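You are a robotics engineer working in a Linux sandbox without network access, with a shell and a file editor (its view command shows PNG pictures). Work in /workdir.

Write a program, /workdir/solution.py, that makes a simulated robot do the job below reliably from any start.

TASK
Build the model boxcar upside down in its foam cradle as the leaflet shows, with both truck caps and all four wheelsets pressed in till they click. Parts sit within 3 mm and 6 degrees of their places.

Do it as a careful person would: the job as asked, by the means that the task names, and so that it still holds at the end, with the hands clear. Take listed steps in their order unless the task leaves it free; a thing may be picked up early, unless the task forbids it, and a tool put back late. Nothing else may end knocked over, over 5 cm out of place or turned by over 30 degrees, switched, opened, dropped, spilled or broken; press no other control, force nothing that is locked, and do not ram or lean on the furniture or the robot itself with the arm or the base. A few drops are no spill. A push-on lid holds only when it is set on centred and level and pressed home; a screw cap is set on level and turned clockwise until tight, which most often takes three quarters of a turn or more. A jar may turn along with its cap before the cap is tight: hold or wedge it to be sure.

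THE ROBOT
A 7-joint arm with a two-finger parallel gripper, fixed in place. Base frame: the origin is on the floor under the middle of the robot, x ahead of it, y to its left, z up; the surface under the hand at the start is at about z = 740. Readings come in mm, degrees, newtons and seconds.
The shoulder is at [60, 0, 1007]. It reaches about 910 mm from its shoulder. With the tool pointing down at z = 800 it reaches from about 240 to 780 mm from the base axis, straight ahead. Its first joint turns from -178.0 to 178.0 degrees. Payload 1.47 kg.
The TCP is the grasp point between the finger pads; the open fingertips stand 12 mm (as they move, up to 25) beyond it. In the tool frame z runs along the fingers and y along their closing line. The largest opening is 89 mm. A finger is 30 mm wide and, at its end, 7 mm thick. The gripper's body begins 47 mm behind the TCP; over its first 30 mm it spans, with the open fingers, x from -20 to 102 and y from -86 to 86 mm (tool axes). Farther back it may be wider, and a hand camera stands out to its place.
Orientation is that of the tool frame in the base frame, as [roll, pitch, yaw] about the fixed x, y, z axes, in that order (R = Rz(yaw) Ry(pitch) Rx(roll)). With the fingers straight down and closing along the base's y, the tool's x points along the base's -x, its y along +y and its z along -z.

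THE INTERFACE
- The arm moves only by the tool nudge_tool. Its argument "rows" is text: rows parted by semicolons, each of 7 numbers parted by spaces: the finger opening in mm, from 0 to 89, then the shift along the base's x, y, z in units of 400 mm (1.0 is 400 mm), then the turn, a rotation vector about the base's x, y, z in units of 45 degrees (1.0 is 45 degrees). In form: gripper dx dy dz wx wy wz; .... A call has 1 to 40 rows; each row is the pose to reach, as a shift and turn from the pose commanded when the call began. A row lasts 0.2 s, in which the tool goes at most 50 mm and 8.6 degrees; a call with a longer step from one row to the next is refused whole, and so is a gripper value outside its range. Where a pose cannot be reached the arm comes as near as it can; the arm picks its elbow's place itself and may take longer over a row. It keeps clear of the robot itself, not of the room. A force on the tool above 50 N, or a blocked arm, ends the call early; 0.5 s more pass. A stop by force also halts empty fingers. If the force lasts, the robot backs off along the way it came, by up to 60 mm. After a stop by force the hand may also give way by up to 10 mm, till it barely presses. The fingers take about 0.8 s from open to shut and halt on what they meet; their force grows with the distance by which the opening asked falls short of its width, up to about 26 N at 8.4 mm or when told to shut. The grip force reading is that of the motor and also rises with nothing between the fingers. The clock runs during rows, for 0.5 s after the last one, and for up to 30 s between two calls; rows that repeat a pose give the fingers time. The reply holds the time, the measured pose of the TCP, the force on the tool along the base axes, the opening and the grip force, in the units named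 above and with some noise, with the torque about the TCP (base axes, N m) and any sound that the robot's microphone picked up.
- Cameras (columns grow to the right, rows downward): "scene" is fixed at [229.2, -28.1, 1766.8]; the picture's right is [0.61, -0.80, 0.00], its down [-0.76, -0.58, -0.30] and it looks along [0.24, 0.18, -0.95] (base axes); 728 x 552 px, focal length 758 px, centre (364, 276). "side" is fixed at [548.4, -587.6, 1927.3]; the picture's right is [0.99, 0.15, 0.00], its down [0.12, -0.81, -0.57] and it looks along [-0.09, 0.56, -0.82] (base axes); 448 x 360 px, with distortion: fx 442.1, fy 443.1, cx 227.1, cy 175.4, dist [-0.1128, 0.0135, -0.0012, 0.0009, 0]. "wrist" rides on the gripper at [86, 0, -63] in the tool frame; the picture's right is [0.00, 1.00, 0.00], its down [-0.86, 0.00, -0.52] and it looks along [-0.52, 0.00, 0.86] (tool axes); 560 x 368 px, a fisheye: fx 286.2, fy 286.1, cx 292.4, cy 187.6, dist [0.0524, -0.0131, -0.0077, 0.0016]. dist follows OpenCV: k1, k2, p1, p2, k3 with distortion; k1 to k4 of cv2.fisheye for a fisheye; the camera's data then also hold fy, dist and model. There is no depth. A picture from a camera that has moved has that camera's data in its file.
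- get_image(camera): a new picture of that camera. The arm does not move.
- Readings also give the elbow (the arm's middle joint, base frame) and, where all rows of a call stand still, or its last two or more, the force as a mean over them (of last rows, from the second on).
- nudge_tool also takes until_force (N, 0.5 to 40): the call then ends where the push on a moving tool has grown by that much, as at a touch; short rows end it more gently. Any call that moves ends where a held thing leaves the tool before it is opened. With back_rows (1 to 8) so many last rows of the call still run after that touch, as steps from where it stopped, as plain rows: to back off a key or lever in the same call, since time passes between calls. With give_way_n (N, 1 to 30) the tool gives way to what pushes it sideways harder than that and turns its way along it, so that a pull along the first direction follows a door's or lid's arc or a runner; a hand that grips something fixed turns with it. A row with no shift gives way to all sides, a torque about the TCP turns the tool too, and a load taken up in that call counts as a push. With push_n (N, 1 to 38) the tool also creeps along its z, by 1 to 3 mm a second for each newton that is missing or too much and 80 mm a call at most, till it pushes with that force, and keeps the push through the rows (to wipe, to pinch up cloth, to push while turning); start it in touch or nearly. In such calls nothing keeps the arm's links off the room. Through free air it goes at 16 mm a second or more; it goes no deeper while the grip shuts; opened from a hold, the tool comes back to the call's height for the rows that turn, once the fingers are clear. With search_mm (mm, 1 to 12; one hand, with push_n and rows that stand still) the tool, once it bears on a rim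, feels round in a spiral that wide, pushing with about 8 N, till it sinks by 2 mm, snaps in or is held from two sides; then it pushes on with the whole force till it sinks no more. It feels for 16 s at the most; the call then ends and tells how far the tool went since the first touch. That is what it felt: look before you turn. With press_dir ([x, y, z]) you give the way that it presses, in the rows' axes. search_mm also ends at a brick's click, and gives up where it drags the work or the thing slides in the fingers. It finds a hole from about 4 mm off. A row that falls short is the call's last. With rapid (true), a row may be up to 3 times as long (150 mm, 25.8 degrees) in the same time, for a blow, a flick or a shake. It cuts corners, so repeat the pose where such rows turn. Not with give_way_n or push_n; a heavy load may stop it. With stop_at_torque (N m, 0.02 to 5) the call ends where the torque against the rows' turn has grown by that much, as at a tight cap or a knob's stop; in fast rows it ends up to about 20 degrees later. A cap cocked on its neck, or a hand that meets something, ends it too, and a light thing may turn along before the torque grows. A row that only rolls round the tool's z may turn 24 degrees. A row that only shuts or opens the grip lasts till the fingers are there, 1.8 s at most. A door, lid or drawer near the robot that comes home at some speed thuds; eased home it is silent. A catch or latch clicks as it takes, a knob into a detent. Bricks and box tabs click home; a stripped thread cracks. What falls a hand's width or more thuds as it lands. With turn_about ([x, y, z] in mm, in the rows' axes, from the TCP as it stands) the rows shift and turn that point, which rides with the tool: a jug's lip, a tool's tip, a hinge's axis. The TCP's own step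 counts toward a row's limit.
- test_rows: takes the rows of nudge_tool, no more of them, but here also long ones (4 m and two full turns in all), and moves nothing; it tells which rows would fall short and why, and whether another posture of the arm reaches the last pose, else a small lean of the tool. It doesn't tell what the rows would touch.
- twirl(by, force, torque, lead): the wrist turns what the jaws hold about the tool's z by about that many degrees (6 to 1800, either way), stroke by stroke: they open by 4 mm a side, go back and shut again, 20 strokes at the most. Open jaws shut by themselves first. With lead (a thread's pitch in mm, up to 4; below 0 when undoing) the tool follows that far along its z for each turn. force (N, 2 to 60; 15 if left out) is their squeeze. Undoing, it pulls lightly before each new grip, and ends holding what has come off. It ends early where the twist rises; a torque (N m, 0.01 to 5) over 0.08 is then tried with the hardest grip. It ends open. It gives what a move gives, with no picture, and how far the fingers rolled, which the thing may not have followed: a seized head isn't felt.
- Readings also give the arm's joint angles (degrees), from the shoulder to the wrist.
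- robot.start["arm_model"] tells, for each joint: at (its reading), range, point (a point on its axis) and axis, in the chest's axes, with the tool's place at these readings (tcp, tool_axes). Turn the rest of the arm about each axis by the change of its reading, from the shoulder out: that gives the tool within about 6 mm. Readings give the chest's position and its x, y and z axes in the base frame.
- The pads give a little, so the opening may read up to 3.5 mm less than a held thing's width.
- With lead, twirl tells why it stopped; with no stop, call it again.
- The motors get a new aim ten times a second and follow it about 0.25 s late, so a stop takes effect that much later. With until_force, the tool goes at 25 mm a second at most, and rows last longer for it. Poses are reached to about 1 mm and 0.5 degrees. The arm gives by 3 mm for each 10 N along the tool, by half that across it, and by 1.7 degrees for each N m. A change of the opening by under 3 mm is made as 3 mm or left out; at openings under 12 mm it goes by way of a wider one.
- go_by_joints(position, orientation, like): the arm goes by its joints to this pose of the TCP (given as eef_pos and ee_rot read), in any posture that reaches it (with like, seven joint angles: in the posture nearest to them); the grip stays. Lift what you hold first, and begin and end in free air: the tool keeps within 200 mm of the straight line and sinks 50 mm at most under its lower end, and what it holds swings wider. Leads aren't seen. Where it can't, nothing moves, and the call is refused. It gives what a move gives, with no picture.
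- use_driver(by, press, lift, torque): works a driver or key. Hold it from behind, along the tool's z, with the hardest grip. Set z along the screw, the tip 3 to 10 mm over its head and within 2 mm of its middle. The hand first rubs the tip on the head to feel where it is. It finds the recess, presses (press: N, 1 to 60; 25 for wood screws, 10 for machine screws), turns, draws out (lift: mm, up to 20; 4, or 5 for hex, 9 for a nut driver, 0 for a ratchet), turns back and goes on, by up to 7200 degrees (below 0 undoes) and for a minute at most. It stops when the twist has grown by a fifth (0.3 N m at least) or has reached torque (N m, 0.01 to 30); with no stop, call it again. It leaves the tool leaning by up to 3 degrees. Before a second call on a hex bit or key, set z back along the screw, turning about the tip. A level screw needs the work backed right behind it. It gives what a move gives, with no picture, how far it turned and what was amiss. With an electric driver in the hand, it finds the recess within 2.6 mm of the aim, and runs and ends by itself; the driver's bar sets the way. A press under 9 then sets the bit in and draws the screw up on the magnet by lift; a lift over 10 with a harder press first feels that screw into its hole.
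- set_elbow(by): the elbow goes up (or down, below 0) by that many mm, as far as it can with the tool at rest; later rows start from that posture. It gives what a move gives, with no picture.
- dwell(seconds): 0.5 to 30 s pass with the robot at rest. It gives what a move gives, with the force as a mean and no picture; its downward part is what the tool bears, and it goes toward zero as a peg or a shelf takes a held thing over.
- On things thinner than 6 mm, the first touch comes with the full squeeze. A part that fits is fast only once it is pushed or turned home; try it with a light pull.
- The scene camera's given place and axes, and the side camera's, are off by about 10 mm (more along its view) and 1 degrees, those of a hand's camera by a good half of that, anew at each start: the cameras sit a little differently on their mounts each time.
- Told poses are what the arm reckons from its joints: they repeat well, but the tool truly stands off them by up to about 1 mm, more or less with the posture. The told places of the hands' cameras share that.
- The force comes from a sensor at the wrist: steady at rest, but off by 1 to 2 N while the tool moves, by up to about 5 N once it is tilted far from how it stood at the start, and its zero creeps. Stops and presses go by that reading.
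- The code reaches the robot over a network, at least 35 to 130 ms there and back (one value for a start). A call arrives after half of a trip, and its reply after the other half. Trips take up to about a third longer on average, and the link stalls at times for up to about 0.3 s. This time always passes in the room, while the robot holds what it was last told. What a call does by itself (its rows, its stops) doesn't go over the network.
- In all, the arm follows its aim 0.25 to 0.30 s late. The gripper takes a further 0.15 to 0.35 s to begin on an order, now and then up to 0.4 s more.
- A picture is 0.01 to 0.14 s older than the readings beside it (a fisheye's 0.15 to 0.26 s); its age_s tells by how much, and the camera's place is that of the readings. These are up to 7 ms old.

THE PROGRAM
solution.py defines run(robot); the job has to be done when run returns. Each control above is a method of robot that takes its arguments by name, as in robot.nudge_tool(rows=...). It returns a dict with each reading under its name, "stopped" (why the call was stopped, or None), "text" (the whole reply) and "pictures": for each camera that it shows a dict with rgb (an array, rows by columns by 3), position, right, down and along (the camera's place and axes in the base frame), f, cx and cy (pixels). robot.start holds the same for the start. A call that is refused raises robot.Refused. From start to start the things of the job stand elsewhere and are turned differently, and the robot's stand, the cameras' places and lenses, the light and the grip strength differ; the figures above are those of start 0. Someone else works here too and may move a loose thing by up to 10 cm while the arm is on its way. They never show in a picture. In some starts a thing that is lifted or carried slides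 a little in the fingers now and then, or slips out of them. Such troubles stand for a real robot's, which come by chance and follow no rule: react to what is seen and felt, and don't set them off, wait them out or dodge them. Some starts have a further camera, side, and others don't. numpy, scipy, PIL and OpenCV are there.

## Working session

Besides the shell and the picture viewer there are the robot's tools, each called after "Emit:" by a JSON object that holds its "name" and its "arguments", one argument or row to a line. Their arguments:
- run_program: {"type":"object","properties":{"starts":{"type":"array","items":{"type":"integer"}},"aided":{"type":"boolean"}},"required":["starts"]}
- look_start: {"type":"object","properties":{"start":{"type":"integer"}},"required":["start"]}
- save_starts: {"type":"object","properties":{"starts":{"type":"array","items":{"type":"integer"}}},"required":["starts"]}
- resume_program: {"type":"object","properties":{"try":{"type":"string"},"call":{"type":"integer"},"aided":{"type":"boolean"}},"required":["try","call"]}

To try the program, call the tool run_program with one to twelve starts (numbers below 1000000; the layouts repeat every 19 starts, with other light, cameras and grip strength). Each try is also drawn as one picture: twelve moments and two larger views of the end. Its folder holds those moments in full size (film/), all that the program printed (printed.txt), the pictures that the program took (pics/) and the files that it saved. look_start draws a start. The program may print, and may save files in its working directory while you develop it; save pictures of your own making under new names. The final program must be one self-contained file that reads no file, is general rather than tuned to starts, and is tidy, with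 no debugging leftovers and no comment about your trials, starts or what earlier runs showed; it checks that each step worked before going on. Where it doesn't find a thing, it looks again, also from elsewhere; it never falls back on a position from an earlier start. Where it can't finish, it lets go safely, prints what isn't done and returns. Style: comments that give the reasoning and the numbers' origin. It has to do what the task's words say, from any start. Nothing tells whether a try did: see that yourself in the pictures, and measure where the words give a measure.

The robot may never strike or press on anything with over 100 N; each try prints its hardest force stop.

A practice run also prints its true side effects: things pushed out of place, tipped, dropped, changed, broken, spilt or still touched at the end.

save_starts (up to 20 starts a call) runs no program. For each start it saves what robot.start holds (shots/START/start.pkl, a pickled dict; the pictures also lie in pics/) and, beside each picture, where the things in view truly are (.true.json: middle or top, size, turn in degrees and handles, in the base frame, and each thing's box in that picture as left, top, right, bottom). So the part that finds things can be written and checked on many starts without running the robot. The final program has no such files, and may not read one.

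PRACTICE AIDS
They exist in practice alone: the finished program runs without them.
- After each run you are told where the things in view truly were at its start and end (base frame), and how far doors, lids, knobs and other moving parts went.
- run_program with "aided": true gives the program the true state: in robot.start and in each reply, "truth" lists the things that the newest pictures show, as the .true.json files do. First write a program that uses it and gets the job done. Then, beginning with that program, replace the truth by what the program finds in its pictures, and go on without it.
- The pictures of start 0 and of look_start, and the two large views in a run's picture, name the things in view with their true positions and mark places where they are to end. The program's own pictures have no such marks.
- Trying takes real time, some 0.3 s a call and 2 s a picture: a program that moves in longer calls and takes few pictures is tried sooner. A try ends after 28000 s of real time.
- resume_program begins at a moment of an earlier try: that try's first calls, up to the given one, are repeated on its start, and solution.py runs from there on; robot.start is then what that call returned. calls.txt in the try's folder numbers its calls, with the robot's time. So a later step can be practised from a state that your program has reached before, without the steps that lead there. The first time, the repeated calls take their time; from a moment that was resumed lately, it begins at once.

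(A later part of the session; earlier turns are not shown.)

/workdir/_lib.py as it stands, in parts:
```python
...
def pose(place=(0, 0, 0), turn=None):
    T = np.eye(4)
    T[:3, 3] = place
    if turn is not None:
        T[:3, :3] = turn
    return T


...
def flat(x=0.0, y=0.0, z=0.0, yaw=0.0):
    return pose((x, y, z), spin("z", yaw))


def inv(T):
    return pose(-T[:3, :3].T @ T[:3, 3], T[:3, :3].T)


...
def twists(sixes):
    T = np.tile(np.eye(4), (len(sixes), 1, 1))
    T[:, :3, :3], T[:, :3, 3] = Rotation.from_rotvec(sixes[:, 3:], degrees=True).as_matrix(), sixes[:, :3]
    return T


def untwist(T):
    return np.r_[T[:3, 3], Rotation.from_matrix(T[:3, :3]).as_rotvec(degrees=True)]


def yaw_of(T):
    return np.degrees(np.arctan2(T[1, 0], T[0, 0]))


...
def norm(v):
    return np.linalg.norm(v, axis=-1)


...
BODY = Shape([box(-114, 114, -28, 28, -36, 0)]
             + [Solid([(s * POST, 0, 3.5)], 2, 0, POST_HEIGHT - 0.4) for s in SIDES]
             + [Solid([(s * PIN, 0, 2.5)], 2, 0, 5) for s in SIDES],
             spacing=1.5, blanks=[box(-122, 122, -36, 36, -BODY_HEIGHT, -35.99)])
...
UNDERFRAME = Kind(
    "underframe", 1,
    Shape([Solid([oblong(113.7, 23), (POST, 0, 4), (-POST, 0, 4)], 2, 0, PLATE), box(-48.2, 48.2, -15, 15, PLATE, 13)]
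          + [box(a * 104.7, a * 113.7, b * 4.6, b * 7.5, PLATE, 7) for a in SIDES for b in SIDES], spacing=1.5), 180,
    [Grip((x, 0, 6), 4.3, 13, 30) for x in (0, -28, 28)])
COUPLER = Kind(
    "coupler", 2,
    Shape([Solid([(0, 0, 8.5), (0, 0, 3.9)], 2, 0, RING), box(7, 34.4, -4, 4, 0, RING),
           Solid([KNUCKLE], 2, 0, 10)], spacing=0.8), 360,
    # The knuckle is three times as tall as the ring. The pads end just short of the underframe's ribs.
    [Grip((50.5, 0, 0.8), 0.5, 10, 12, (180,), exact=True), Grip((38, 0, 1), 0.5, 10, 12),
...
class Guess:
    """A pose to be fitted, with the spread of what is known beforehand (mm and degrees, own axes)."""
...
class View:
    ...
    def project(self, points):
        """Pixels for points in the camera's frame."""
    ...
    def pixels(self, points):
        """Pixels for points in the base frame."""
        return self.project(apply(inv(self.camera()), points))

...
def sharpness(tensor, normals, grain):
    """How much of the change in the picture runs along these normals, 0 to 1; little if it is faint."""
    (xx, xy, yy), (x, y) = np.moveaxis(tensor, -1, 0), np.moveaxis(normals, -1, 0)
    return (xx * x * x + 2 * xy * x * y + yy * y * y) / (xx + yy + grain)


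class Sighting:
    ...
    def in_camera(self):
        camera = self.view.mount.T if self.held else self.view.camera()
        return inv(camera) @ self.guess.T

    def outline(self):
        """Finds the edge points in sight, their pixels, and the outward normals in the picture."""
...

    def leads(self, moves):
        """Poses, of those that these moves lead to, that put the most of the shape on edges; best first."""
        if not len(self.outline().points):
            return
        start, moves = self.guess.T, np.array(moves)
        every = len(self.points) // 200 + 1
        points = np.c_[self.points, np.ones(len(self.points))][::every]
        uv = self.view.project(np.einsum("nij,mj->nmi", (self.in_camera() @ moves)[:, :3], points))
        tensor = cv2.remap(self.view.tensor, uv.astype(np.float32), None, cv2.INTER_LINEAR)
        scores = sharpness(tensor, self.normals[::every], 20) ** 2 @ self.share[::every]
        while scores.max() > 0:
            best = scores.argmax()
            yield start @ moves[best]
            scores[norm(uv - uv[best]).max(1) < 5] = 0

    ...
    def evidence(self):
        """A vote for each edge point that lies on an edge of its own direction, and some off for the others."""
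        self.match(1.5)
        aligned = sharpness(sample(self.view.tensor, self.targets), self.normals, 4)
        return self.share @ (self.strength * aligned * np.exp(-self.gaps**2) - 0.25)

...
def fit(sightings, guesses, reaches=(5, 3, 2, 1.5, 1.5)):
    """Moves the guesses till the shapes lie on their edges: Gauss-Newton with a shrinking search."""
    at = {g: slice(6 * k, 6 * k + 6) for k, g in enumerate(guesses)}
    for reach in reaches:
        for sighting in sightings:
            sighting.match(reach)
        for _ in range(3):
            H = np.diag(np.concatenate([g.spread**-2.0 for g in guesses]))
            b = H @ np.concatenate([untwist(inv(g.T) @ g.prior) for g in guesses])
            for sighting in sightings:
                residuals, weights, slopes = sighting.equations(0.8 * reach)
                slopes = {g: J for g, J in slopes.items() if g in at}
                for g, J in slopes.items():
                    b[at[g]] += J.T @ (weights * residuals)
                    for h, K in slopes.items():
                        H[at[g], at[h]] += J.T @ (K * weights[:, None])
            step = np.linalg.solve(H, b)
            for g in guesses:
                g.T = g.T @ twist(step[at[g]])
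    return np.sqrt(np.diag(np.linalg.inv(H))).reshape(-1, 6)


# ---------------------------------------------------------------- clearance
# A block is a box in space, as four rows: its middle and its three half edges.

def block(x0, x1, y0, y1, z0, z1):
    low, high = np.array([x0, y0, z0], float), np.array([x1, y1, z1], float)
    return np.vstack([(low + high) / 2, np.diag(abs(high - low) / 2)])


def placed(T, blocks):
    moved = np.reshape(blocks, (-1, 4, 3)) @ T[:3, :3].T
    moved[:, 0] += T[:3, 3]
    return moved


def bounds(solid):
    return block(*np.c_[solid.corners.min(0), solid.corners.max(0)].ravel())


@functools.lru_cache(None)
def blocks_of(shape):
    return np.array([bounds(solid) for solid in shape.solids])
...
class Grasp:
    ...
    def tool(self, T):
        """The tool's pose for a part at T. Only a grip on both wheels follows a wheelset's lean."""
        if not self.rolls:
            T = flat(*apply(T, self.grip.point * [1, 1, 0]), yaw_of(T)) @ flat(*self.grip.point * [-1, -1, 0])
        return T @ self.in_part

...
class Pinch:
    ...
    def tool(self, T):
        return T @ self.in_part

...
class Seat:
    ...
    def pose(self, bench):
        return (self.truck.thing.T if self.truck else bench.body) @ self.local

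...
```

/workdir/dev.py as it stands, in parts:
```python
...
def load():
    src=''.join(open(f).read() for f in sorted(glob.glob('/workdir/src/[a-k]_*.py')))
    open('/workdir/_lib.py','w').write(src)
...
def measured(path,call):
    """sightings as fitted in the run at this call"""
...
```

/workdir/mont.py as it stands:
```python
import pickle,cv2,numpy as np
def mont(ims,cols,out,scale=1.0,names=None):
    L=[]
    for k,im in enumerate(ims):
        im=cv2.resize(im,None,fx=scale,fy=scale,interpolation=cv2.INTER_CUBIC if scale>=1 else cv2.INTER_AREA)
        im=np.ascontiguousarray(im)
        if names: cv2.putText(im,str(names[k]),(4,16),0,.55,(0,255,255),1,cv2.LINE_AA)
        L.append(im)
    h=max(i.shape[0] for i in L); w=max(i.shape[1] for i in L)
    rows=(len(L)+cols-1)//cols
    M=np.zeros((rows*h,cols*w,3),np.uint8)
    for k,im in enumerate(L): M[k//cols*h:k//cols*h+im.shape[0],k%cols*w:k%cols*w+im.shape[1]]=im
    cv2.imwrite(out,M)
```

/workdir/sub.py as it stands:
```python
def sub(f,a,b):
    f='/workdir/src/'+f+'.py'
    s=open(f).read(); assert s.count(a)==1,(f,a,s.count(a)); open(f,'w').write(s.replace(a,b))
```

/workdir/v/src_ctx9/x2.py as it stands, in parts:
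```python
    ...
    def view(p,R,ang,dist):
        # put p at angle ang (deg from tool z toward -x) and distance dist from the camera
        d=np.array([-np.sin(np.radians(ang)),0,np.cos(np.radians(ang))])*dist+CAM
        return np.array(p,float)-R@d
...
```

View /workdir/v/a.png

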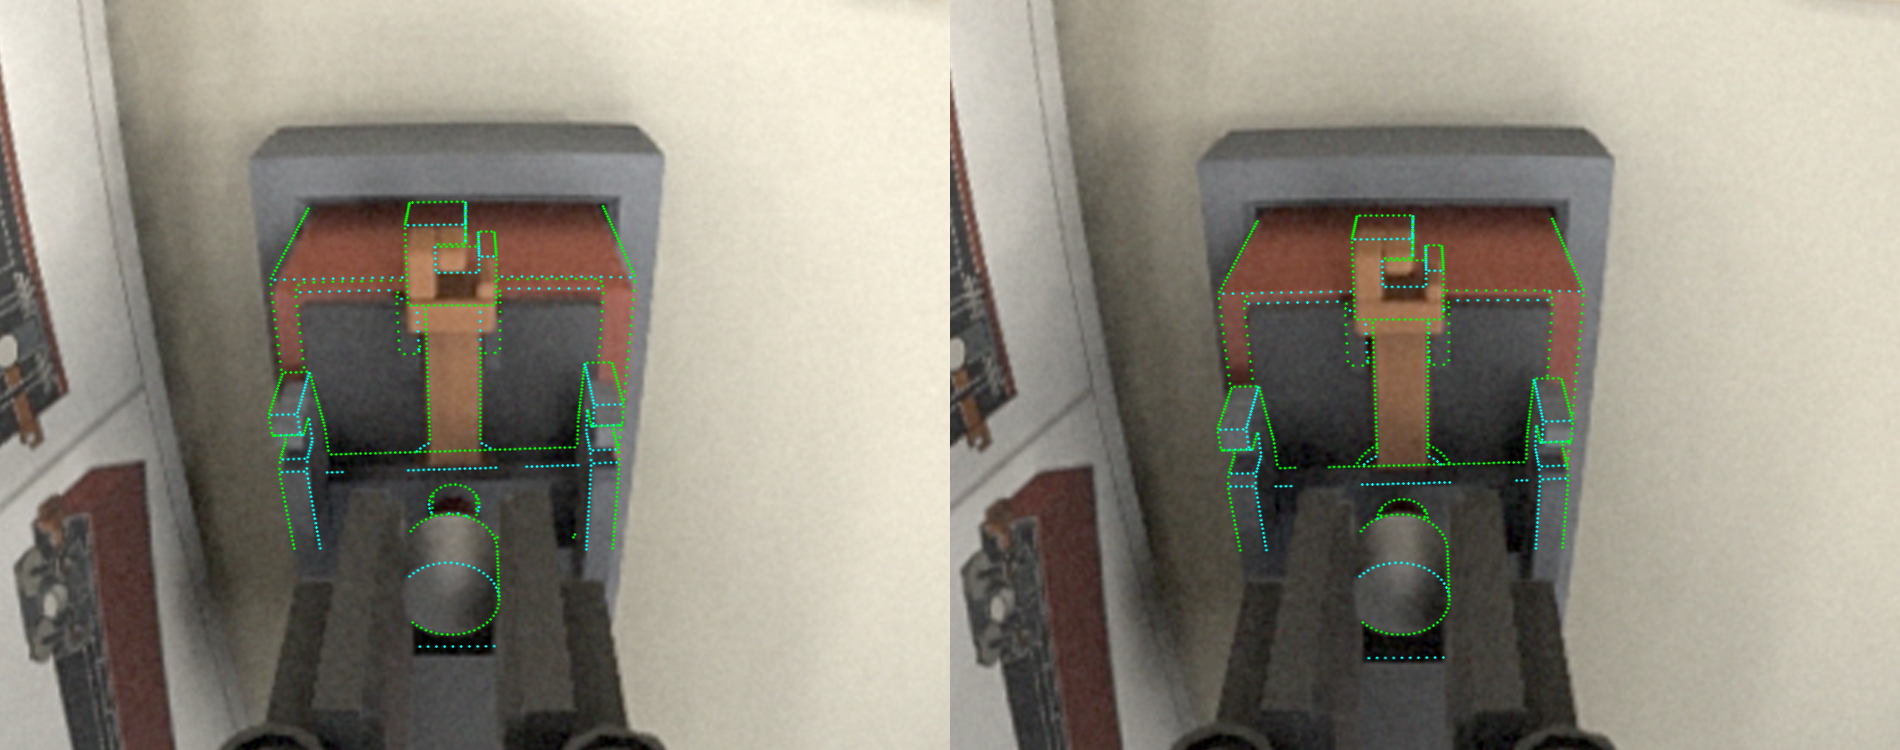

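```bash
cd /workdir && cat > t_slack2.py <<'E'
from dev import *
import time
def support(s,moves):
    s.outline()
    if not len(s.points): return 0
    every=len(s.points)//200+1
    points=np.c_[s.points,np.ones(len(s.points))][::every]
    uv=s.view.project(np.einsum("nij,mj->nmi",(s.in_camera()@moves)[:,:3],points))
    tensor=cv2.remap(s.view.tensor,uv.astype(np.float32),None,cv2.INTER_LINEAR)
    return every*sharpness(tensor,s.normals[::every],20)**2@s.share[::every]
G=np.array([(x,y,0) for x in np.arange(-3.5,3.51,.25) for y in np.arange(-2,2.01,.25)])
out=[]
for run in sorted(sum((glob.glob('runs/%s*'%p) for p in sys.argv[1:]),[])):
    L=pickle.load(open(run+'/log.pkl','rb')); N=L['note']
    if 'fits' not in N: continue
    lines=open(run+'/dev.txt').read().splitlines()
    for f in N['fits']:
        call=f[0]
        S=measured(L,call); v=S[0].view; W=[s for s in S if not s.held]
        old=untwist(v.slack.T); e_old=sum(s.evidence() for s in W)
        v.slack=Guess(np.eye(4),[.7,.7,.15,.05,.05,.15])
        R=N['body'][:3,:3]; D=G@R.T
        still=[s for s in W if s.shape in (BODY,UNDERFRAME.shape,COUPLER.shape) and (s is not S[-1] or f[3] is None)]
        sc=sum(support(s,twists(np.c_[D@s.guess.T[:3,:3],0*D])) for s in still)
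        d=D[sc.argmax()]
        v.slack.T=v.slack.prior=pose(-d@v.tool[:3,:3])
        c=untwist(v.slack.T)
        fit(S,[v.slack]+[s.guess for s in S],(3,2,1.5,1.5))
        new=untwist(v.slack.T); e_new=sum(s.evidence() for s in W)
        nxt=[l for l in lines if int(l.split()[0])>=call and l.split()[1] in('sunk','check','final','measure')][:2]
        tag=nxt[0].split()[1]; res=nxt[1] if len(nxt)>1 and tag=='measure' and 'sunk' in nxt[1] else ''
        out.append((run,call,tag,f[4],old,c,new,e_old,e_new,res))
        if norm((new-old)[:2])>.3: print(run[5:],call,tag,str(f[4])[:9],'old',old[:2],'coarse',c[:2],'new',new[:2],'ev',round(e_old),round(e_new),res[-22:],flush=True)
pickle.dump(out,open('v/slack_%s.pkl'%sys.argv[1],'wb'))
E
(python t_slack2.py 036 > v/s36.txt 2>&1 &) ; timeout 570 python t_slack2.py 033 > v/s33.txt 2>&1; sleep 5; wc -l v/s3?.txt; cat v/s33.txt | cut -c1-150 | head -70
```

```text
   70 v/s33.txt
   87 v/s36.txt
  157 total
033_start217 52 measure steel wei old [1.08 0.02] coarse [ 1. -0.] new [1.47 0.01] ev 138 136 
033_start217 81 measure underfram old [ 0.02 -0.68] coarse [ 3.5 -0. ] new [ 3.49 -0.71] ev 2 5 
033_start217 84 measure underfram old [ 0.05 -0.12] coarse [-0.  -0.5] new [ 0.35 -0.89] ev 39 2 
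033_start217 87 measure underfram old [ 0.33 -0.28] coarse [ 1.  -0.5] new [ 0.89 -0.44] ev 9 7 
033_start217 90 measure underfram old [ 0.16 -0.4 ] coarse [ 1.75 -0.49] new [ 1.55 -0.79] ev 2 5 2 sunk underframe 0.84
033_start300 78 check steel wei old [-0.22 -0.01] coarse [1. 0.] new [ 0.86 -0.01] ev 333 336 
033_start300 113 measure underfram old [-0.35 -0.01] coarse [ 3.5  -1.25] new [ 3.51 -1.52] ev 3 -1 
033_start300 119 measure underfram old [-0.19 -0.22] coarse [ 1.25 -0.25] new [ 0.96 -0.24] ev 40 38 
033_start300 127 measure underfram old [-0.46 -0.28] coarse [ 2.   -0.25] new [ 1.56 -0.26] ev 14 13 
033_start301 75 measure underfram old [-0.08  0.14] coarse [0.25 1.25] new [0.69 1.68] ev 42 6  sunk underframe -0.87
033_start301 308 check truck cap old [ 0.67 -0.39] coarse [ 0.75 -0.25] new [ 0.96 -0.57] ev 489 509 
033_start302 261 measure truck cap old [1.21 0.08] coarse [ 2.5  -0.01] new [ 1.82 -0.  ] ev 264 308  at the right end 0.35
033_start303 82 measure underfram old [ 0.5  -0.46] coarse [ 0.  -0.5] new [ 0.28 -0.91] ev 23 2 
033_start303 85 measure underfram old [ 0.97 -0.26] coarse [1.75 0.01] new [1.8  0.02] ev 4 13  sunk underframe -0.33
033_start304 49 measure steel wei old [ 0.05 -0.35] coarse [ 0.75 -0.25] new [ 0.79 -0.34] ev 117 119 
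033_start304 59 check steel wei old [-0.38 -0.37] coarse [ 0.75 -0.25] new [ 0.27 -0.38] ev 312 314 
033_start304 78 measure underfram old [ 0.19 -1.01] coarse [ 0.75 -1.  ] new [ 0.61 -1.35] ev 2 4 
033_start304 81 measure underfram old [ 0.5  -0.73] coarse [ 0.5 -1. ] new [ 0.51 -1.11] ev 4 5 2 sunk underframe 0.22
033_start304 294 measure truck fra old [1.35 0.57] coarse [2.75 0.51] new [2.68 0.61] ev 314 350 
033_start304 297 measure truck fra old [1.02 0.69] coarse [2.76 0.72] new [2.54 0.69] ev 240 296 
033_start304 300 measure truck fra old [1.03 0.65] coarse [3.01 0.72] new [2.7  0.66] ev 227 287 
033_start304 303 measure truck fra old [1.21 0.66] coarse [3.26 0.71] new [2.8  0.68] ev 221 284  at the right end 0.19
033_start304 311 check truck fra old [1.49 0.64] coarse [2.5 0.5] new [2.37 0.69] ev 441 466 
033_start304 520 measure truck cap old [ 1.41 -0.34] coarse [ 2.25 -0.26] new [ 1.87 -0.4 ] ev 174 221 
033_start304 523 measure truck cap old [ 1.09 -0.46] coarse [ 2.75 -0.52] new [ 1.93 -0.49] ev 165 211 ap at the left end 5.5
033_start304 527 measure truck cap old [ 1.52 -0.15] coarse [ 3.25 -0.02] new [ 2.64 -0.13] ev 167 218 
033_start304 530 measure truck cap old [-0.16 -0.2 ] coarse [ 2.75 -0.24] new [ 2.44 -0.24] ev 89 206 
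033_start304 533 measure truck cap old [-0.54 -0.24] coarse [ 2.75 -0.24] new [ 2.44 -0.27] ev 92 188 p at the left end 2.01
033_start304 600 measure truck cap old [0.59 0.86] coarse [2.5  0.74] new [2.46 0.81] ev 193 124  at the right end 0.71
033_start304 634 measure wheelset old [ 2.04 -0.56] coarse [ 2.75 -0.51] new [ 2.43 -0.61] ev 357 396 
033_start304 637 measure wheelset old [ 2.04 -0.63] coarse [ 2.5  -0.51] new [ 2.35 -0.68] ev 371 411 
033_start304 640 measure wheelset old [ 1.36 -0.32] coarse [ 2.5  -0.26] new [ 2.52 -0.37] ev 238 418 t at the left end 0.25
033_start304 696 check wheelset old [ 1.46 -0.75] coarse [ 1.51 -0.72] new [ 1.76 -0.78] ev 448 456 
033_start304 727 measure wheelset old [0.84 1.49] coarse [1.78 1.46] new [1.34 1.57] ev 366 407  at the right end 0.58
033_start304 797 final [] old [ 1.37 -1.1 ] coarse [ 2.25 -1.24] new [ 2.2  -1.21] ev 273 361 
033_start304 807 final [] old [ 1.53 -0.75] coarse [ 2.   -0.74] new [ 2.01 -0.91] ev 415 445 
033_start305 116 measure underfram old [-0.15 -0.55] coarse [-0.5  -1.25] new [-0.21 -1.1 ] ev 5 3 7 sunk underframe 0.38
033_start306 59 measure steel wei old [-0.23  0.02] coarse [-0.25 -0.5 ] new [ 0.51 -0.48] ev 66 127 
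033_start306 65 measure steel wei old [-0.3  -0.12] coarse [ 0.25 -0.5 ] new [ 0.35 -0.5 ] ev 91 125 unk steel weight -0.41
033_start306 73 check steel wei old [ 0.12 -0.24] coarse [ 0.5  -0.25] new [ 1.05 -0.24] ev 344 344 
033_start307 72 measure steel wei old [0.36 0.54] coarse [2.   0.51] new [1.17 0.54] ev 132 131 
033_start307 81 measure steel wei old [-0.16  0.28] coarse [-0.01  0.5 ] new [0.2  0.29] ev 131 134 sunk steel weight 0.45
033_start307 104 measure underfram old [ 0.11 -0.03] coarse [ 1.5  -0.25] new [ 1.64 -0.7 ] ev 14 4 
033_start307 107 measure underfram old [ 0.   -0.02] coarse [1.5  0.02] new [ 1.5  -0.15] ev 33 4 8 sunk underframe 0.19
033_start307 252 check truck fra old [1.14 1.69] coarse [2.   1.75] new [2.07 1.79] ev 363 415 
033_start307 309 measure truck cap old [1.52 1.92] coarse [2.5  1.75] new [2.24 1.9 ] ev 230 277 
033_start307 312 measure truck cap old [1.39 1.89] coarse [2.75 1.75] new [2.3  1.97] ev 156 228  at the right end 0.33
033_start307 319 check truck cap old [1.14 1.79] coarse [2.25 1.75] new [2.25 1.93] ev 410 563 
033_start307 407 final [] old [1.32 1.87] coarse [2.25 2.  ] new [1.96 2.34] ev 330 513 
033_start308 62 measure steel wei old [-0.25 -0.18] coarse [ 0.75 -0.5 ] new [ 0.51 -0.54] ev 62 113 
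033_start308 86 measure underfram old [ 0.31 -0.37] coarse [ 1.49 -2.01] new [ 1.81 -2.49] ev 5 2 
033_start309 49 measure steel wei old [ 0.06 -0.49] coarse [ 0.   -1.25] new [ 0.53 -1.17] ev 41 118 
033_start309 52 measure steel wei old [-0.17 -0.88] coarse [ 0.51 -1.  ] new [ 0.75 -0.89] ev 88 85 
033_start309 58 measure steel wei old [ 0.73 -1.16] coarse [ 0.   -1.25] new [-0.21 -1.16] ev 105 103 sunk steel weight 0.67
033_start309 81 measure underfram old [ 0.05 -0.28] coarse [ 0. -2.] new [ 0.01 -2.  ] ev 2 4 
033_start309 84 measure underfram old [0.23 0.15] coarse [-0.25 -0.75] new [-0.48 -0.89] ev 2 3 
033_start309 87 measure underfram old [0.32 0.21] coarse [-0.25 -0.25] new [-0.51 -0.68] ev 1 5 88 sunk underframe 0.4
033_start309 286 measure truck fra old [ 0.96 -0.05] coarse [ 2.75 -0.26] new [ 2.16 -0.07] ev 304 313 
033_start309 292 measure truck fra old [ 0.82 -0.2 ] coarse [ 3.   -0.25] new [ 2.43 -0.23] ev 212 217  at the right end 0.99
033_start309 342 measure truck cap old [ 1.45 -0.01] coarse [ 2.5  -0.25] new [ 1.94 -0.05] ev 242 270 
033_start309 519 final [] old [1.46 0.84] coarse [2.25 0.75] new [2.27 1.03] ev 310 463 
033_start309 529 final [] old [ 1.46 -0.53] coarse [ 2.  -0.5] new [ 1.89 -0.57] ev 341 460 
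033_start309 576 final [] old [1.59 0.19] coarse [3.   0.24] new [3.05 0.3 ] ev 411 501 
033_start309 586 final [] old [ 1.29 -0.05] coarse [ 2.75 -0.01] new [2.01 0.11] ev 450 511 
033_start310 57 measure steel wei old [-0.24  0.42] coarse [0.25 0.25] new [0.71 0.42] ev 120 119 
033_start310 63 measure steel wei old [-0.29  0.26] coarse [0.5  0.25] new [0.79 0.26] ev 120 115 unk steel weight -0.09
033_start310 88 measure underfram old [-0.4   0.03] coarse [0.75 0.5 ] new [0.9 0.1] ev 4 5 
033_start310 286 measure truck cap old [0.77 0.38] coarse [2.5  0.24] new [2.05 0.55] ev 111 247 at the right end -0.07
033_start310 409 final [] old [1.47 1.13] coarse [1.75 1.25] new [1.86 1.21] ev 446 556 
033_start310 422 measure wheelset old [0.86 1.06] coarse [1.46 1.05] new [1.65 1.24] ev 373 547 
```

```bash
cd /workdir && cp -r src v/src_ctx10 && grep -n "leads\|\.hunt\|def grid_of" src/[e-l]_*.py | cut -c1-170 && python - <<'E'
from sub import sub
sub('d_fit','''    def leads(self, moves):
        """Poses, of those that these moves lead to, that put the most of the shape on edges; best first."""
        if not len(self.outline().points):
            return
        start, moves = self.guess.T, np.array(moves)
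        every = len(self.points) // 200 + 1
        points = np.c_[self.points, np.ones(len(self.points))][::every]
        uv = self.view.project(np.einsum("nij,mj->nmi", (self.in_camera() @ moves)[:, :3], points))
        tensor = cv2.remap(self.view.tensor, uv.astype(np.float32), None, cv2.INTER_LINEAR)
        scores = sharpness(tensor, self.normals[::every], 20) ** 2 @ self.share[::every]
        while''','''    def support(self, moves):
        """For each move of the guess: how much of the shape then lies on edges, and at which pixels."""
        if not len(self.outline().points):
            return np.zeros(len(moves)), None
        every = len(self.points) // 200 + 1
        points = np.c_[self.points, np.ones(len(self.points))][::every]
        uv = self.view.project(np.einsum("nij,mj->nmi", (self.in_camera() @ moves)[:, :3], points))
        tensor = cv2.remap(self.view.tensor, uv.astype(np.float32), None, cv2.INTER_LINEAR)
        return every * sharpness(tensor, self.normals[::every], 20) ** 2 @ self.share[::every], uv

    def leads(self, moves):
        """Poses, of those that these moves lead to, that put the most of the shape on edges; best first."""
        start, (scores, uv) = self.guess.T, self.support(np.array(moves))
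        while''')
sub('d_fit','''    return np.sqrt(np.diag(np.linalg.inv(H))).reshape(-1, 6)
''','''    return np.sqrt(np.diag(np.linalg.inv(H))).reshape(-1, 6)


def register(sightings):
    """Finds their view's slack, from shapes whose poses are known.

    The arm's reckoning and the body's play in its cradle add up to 3 mm. That is more than a fit
    pulls in where edges run side by side, so the fit is also tried from the best of a grid of shifts.
    """
    view, results = sightings[0].view, []
    shifts = np.array(list(itertools.product(np.arange(-3.5, 3.6, 0.25), np.arange(-2.5, 2.6, 0.25), [0])))
    scores = sum(s.support(inv(s.guess.T) @ view.tool @ twists(np.c_[-shifts, 0 * shifts]) @ inv(view.tool) @ s.guess.T)[0]
                 for s in sightings)
    start = np.zeros(3)
    for _ in range(4):
        view.slack.T = pose(start)
        fit(sightings, [view.slack], (2, 1.5))
        results.append((sum(s.evidence() for s in sightings) - 5 * norm(view.slack.T[:3, 3]) ** 2, view.slack.T))
        start = shifts[scores.argmax()]
        scores[norm(shifts - start) < 0.8] = 0
    view.slack.T = max(results, key=lambda result: result[0])[1]
    return [(round(e), untwist(T)[:2]) for e, T in results]
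''')
E
cat > t_slack3.py <<'E'
from dev import *
import time
O={(o[0],o[1]):o for o in pickle.load(open('v/slack_%s.pkl'%sys.argv[1],'rb'))}
out=[];tt=0
for run in sorted(sum((glob.glob('runs/%s*'%p) for p in sys.argv[1:]),[])):
    L=pickle.load(open(run+'/log.pkl','rb')); N=L['note']
    for f in N.get('fits',[]):
        call=f[0]; _,_,tag,kind,old,c,new,e_old,e_new,res=O[run,call]
        if norm((new-old)[:2])<.25 and call%5: continue
        S=measured(L,call); v=S[0].view; W=[s for s in S if not s.held]
        v.slack=Guess(np.eye(4),[.7,.7,.15,.05,.05,.15])
        still=[s for s in W if s.shape in (BODY,UNDERFRAME.shape,COUPLER.shape) and (s is not S[-1] or f[3] is None)]
        for s in still[1:]:
            d=untwist(inv(N['body'])@s.guess.T); s.guess.T=s.guess.prior=N['body']@flat(80*round(d[0]/80),0,d[2],180*round(yaw_of(inv(N['body'])@s.guess.T)/180))
        t=time.process_time(); R=register(still); tt+=time.process_time()-t
        fit(S,[v.slack]+[s.guess for s in S],(3,2,1.5,1.5))
        mine=untwist(v.slack.T); e=sum(s.evidence() for s in W)
        out.append((run,call,tag,kind,old,new,mine,e_old,e_new,e))
        if e<max(e_old,e_new)-20 or kind in('underframe','steel weight') and norm((mine-old)[:2])>.5: print(run[5:],call,tag,str(kind)[:9],'old',old[:2],'new',new[:2],'mine',mine[:2],'ev',round(e_old),round(e_new),round(e),[r[0] for r in R],flush=True)
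print(len(out),tt/len(out),np.mean([o[7:] for o in out],axis=0))
E
(python t_slack3.py 036 > v/s36.txt 2>&1 &) ; timeout 570 python t_slack3.py 033 > v/s33.txt 2>&1; sleep 15; cat v/s33.txt v/s36.txt| cut -c1-170
```

```text
src/h_find.py:7:def grid_of(xs, ys):
src/h_find.py:215:    sighting.hunt(moves_within(max(7, size[0] // 14), 6, min(kind.period, 360 / norm(size) * 1.2)))
src/h_find.py:227:    sighting.hunt([flat(x, 0, -z) for x in np.arange(-reach, reach + 0.1, 0.5) for z in range(0, 1 if small else 9, 2)], 4)
src/i_stray.py:132:    def leads(self):
src/i_stray.py:169:            things += map(self.judge, self.leads())
src/j_survey.py:89:    leads, tried = [], []
src/j_survey.py:98:            leads += [(strength / (1 + (norm((point - near)[:2]) / 150) ** 2), point)
src/j_survey.py:101:            leads = [(strength, point) for strength, point in leads if all(norm(point - other) > 35 for other in tried)]
src/j_survey.py:102:            if leads:
src/j_survey.py:103:                tried.append(max(leads, key=lambda lead: lead[0])[1])
033_start300 78 check steel wei old [-0.22 -0.01] new [ 0.86 -0.01] mine [ 0.56 -0.01] ev 333 336 335 [206, 205, 206, 204]
033_start300 127 measure underfram old [-0.46 -0.28] new [ 1.56 -0.26] mine [0.16 2.65] ev 14 13 57 [18, 18, 22, 21]
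033_start300 130 measure underfram old [-0.01 -0.76] new [ 0.01 -0.83] mine [-0.18  0.17] ev 9 9 14 [17, 6, 1, 16]
033_start303 85 measure underfram old [ 0.97 -0.26] new [1.8  0.02] mine [-0.01  0.03] ev 4 13 12 [17, -4, -3, -2]
033_start306 59 measure steel wei old [-0.23  0.02] new [ 0.51 -0.48] mine [ 0.95 -0.47] ev 66 127 129 [125, 125, 122, 121]
033_start306 65 measure steel wei old [-0.3  -0.12] new [ 0.35 -0.5 ] mine [ 0.33 -0.5 ] ev 91 125 125 [87, 123, 115, 115]
033_start308 62 measure steel wei old [-0.25 -0.18] new [ 0.51 -0.54] mine [ 0.47 -0.54] ev 62 113 114 [57, 111, 108, 111]
033_start309 49 measure steel wei old [ 0.06 -0.49] new [ 0.53 -1.17] mine [ 0.53 -1.16] ev 41 118 118 [43, 110, 106, 110]
033_start309 58 measure steel wei old [ 0.73 -1.16] new [-0.21 -1.16] mine [-0.21 -1.15] ev 105 103 104 [95, 96, 95, 87]
033_start309 87 measure underfram old [0.32 0.21] new [-0.51 -0.68] mine [-0.5  -0.65] ev 1 5 5 [-1, 1, 1, 1]
033_start309 576 final [] old [1.59 0.19] new [3.05 0.3 ] mine [1.78 0.25] ev 411 501 456 [147, 199, 197, 200]
181 0.31681520770718263 [278.91 297.46 299.21]
036_start304 62 check steel wei old [-0.05 -0.63] new [ 0.69 -0.64] mine [ 0.57 -0.63] ev 315 320 319 [193, 194, 194, 193]
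036_start311 55 measure steel wei old [-0.37  0.  ] new [ 1.4  -0.44] mine [ 0.44 -0.45] ev 62 105 108 [105, 105, 105, 105]
036_start312 50 measure steel wei old [-0.34  0.25] new [-0.38  0.25] mine [0.55 0.24] ev 110 110 112 [110, 109, 110, 109]
036_start313 73 measure underfram old [0.23 0.01] new [0.51 1.23] mine [0.32 2.89] ev 5 4 50 [4, 1, 2, 8]
036_start313 76 measure underfram old [ 0.77 -0.51] new [ 0.79 -0.78] mine [-0.6  -0.21] ev 5 3 6 [3, 3, 1, 9]
036_start314 51 measure steel wei old [-0.23  0.09] new [ 0.83 -0.37] mine [ 0.83 -0.36] ev 65 104 104 [100, 99, 100, 98]
036_start314 57 measure steel wei old [-0.34  0.13] new [ 0.52 -0.22] mine [ 0.51 -0.21] ev 69 88 88 [87, 87, 81, 77]
036_start315 85 measure underfram old [0.09 0.07] new [ 1.34 -0.8 ] mine [-0.08 -0.68] ev 3 15 8 [3, 4, 11, 3]
036_start317 51 measure steel wei old [ 0.01 -0.05] new [ 0.8  -0.05] mine [ 0.73 -0.05] ev 108 111 112 [108, 109, 108, 107]
036_start322 70 measure underfram old [-0.39 -0.79] new [-0.39 -0.91] mine [ 0.46 -0.23] ev 3 4 2 [0, -1, -9, 1]
036_start322 79 measure underfram old [0.28 0.22] new [-0.46 -0.35] mine [-0.47 -0.33] ev 1 5 5 [1, 2, 3, 0]
```

```bash
cd /workdir && for f in runs/02[5-9]*/dev.txt runs/03*/dev.txt; do grep -B1 -E "^[0-9]+ search -?[0-9.]+$" $f | tr '\n' ' ' | sed "s|^|$f |" ; echo; done | grep search | cut -c6-220; echo; cat runs/03[36]*/dev.txt | grep sunk | awk '{k=$3; if($NF>2.6) m[k]++; n[k]++} END{for(k in n) print k,m[k]+0,n[k]}'
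```

```text
031_start217/dev.txt 336 sunk truck cap at the right end 5.25 337 search -1.35 
031_start259/dev.txt 235 sunk truck frame at the left end 9.35 236 search -3.05 
031_start279/dev.txt 66 sunk steel weight 6.76 67 search -0.44 -- 111 sunk underframe 18.65 112 search -0.35 
033_start301/dev.txt 231 sunk truck frame at the left end 11.57 232 search 0.57 
036_start315/dev.txt 312 sunk truck cap at the right end 3.55 313 search -1.95 

wheelset 6 94
coupler 16 60
steel 1 25
truck 14 107
underframe 1 25grep: runs/02[5-9]*/dev.txt: No such file or directory
```

```bash
cd /workdir && python - <<'E'
from dev import *
for run,cs in (('031_start217',[337]),('031_start259',[236]),('031_start279',[67,112]),('033_start301',[232]),('036_start315',[313])):
    L=pickle.load(open('runs/%s/log.pkl'%run,'rb'))
    for c in cs:
        a,b=L['log'][c-2][2],L['log'][c-1][2]
        print(run,c,np.array(b['eef_pos'])-a['eef_pos'],b['stopped'],b.get('heard'))
E
grep -h "sunk coupler" runs/03[36]*/dev.txt | awk '{printf "%s ",$NF}'; echo;  grep -h "sunk truck" runs/03[36]*/dev.txt | awk '$NF>2.4{printf "%s:%s ",$4,$NF}'; echo; grep -h "sunk wheel" runs/03[36]*/dev.txt | awk '$NF>2.2{printf "%s ",$NF}'
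```

```text
031_start217 337 [-1.3  1.2 -6.6] stopped in row 4: it sank and bears again, or is held from two sides; the commanded pose is now the measured one snap
031_start259 236 [ -1.6  -2.6 -12.4] stopped in row 4: it sank and bears again, or is held from two sides; the commanded pose is now the measured one None
031_start279 67 [ 0.5 -2.6 -7.2] stopped in row 4: it sank and bears again, or is held from two sides; the commanded pose is now the measured one None
031_start279 112 [  0.4  -2.  -19. ] stopped in row 4: it sank and bears again, or is held from two sides; the commanded pose is now the measured one None
033_start301 232 [ -0.7   0.1 -11. ] None None
036_start315 313 [-3.1  2.5 -5.5] None None
1.04 1.11 1.14 1.51 1.94 1.56 14.83 0.74 1.21 0.7 1.48 1.25 2.48 1.11 2.23 0.98 1.01 4.44 1.53 1.69 0.96 1.11 15.84 15.84 16.05 15.88 4.91 1.15 14.9 15.72 1.36 1.22 4.74 1.46 16.28 0.75 15.45 1.56 2.4 0.98 1.14 0.94 1.7 14.63 1.3 2.17 15.26 1.15 1.06 1.33 4.04 0.55 2.23 0.85 1.67 15.4 1.05 1.78 0.52 0.36 
frame:11.13 frame:11.57 frame:11.55 frame:11.42 cap:2.83 cap:5.5 frame:11.28 frame:11.7 frame:11.74 frame:11.83 cap:2.98 cap:3.87 cap:3.55 frame:11.69 
4.1 3.42 4.46 4.39 2.74 3.25 
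```

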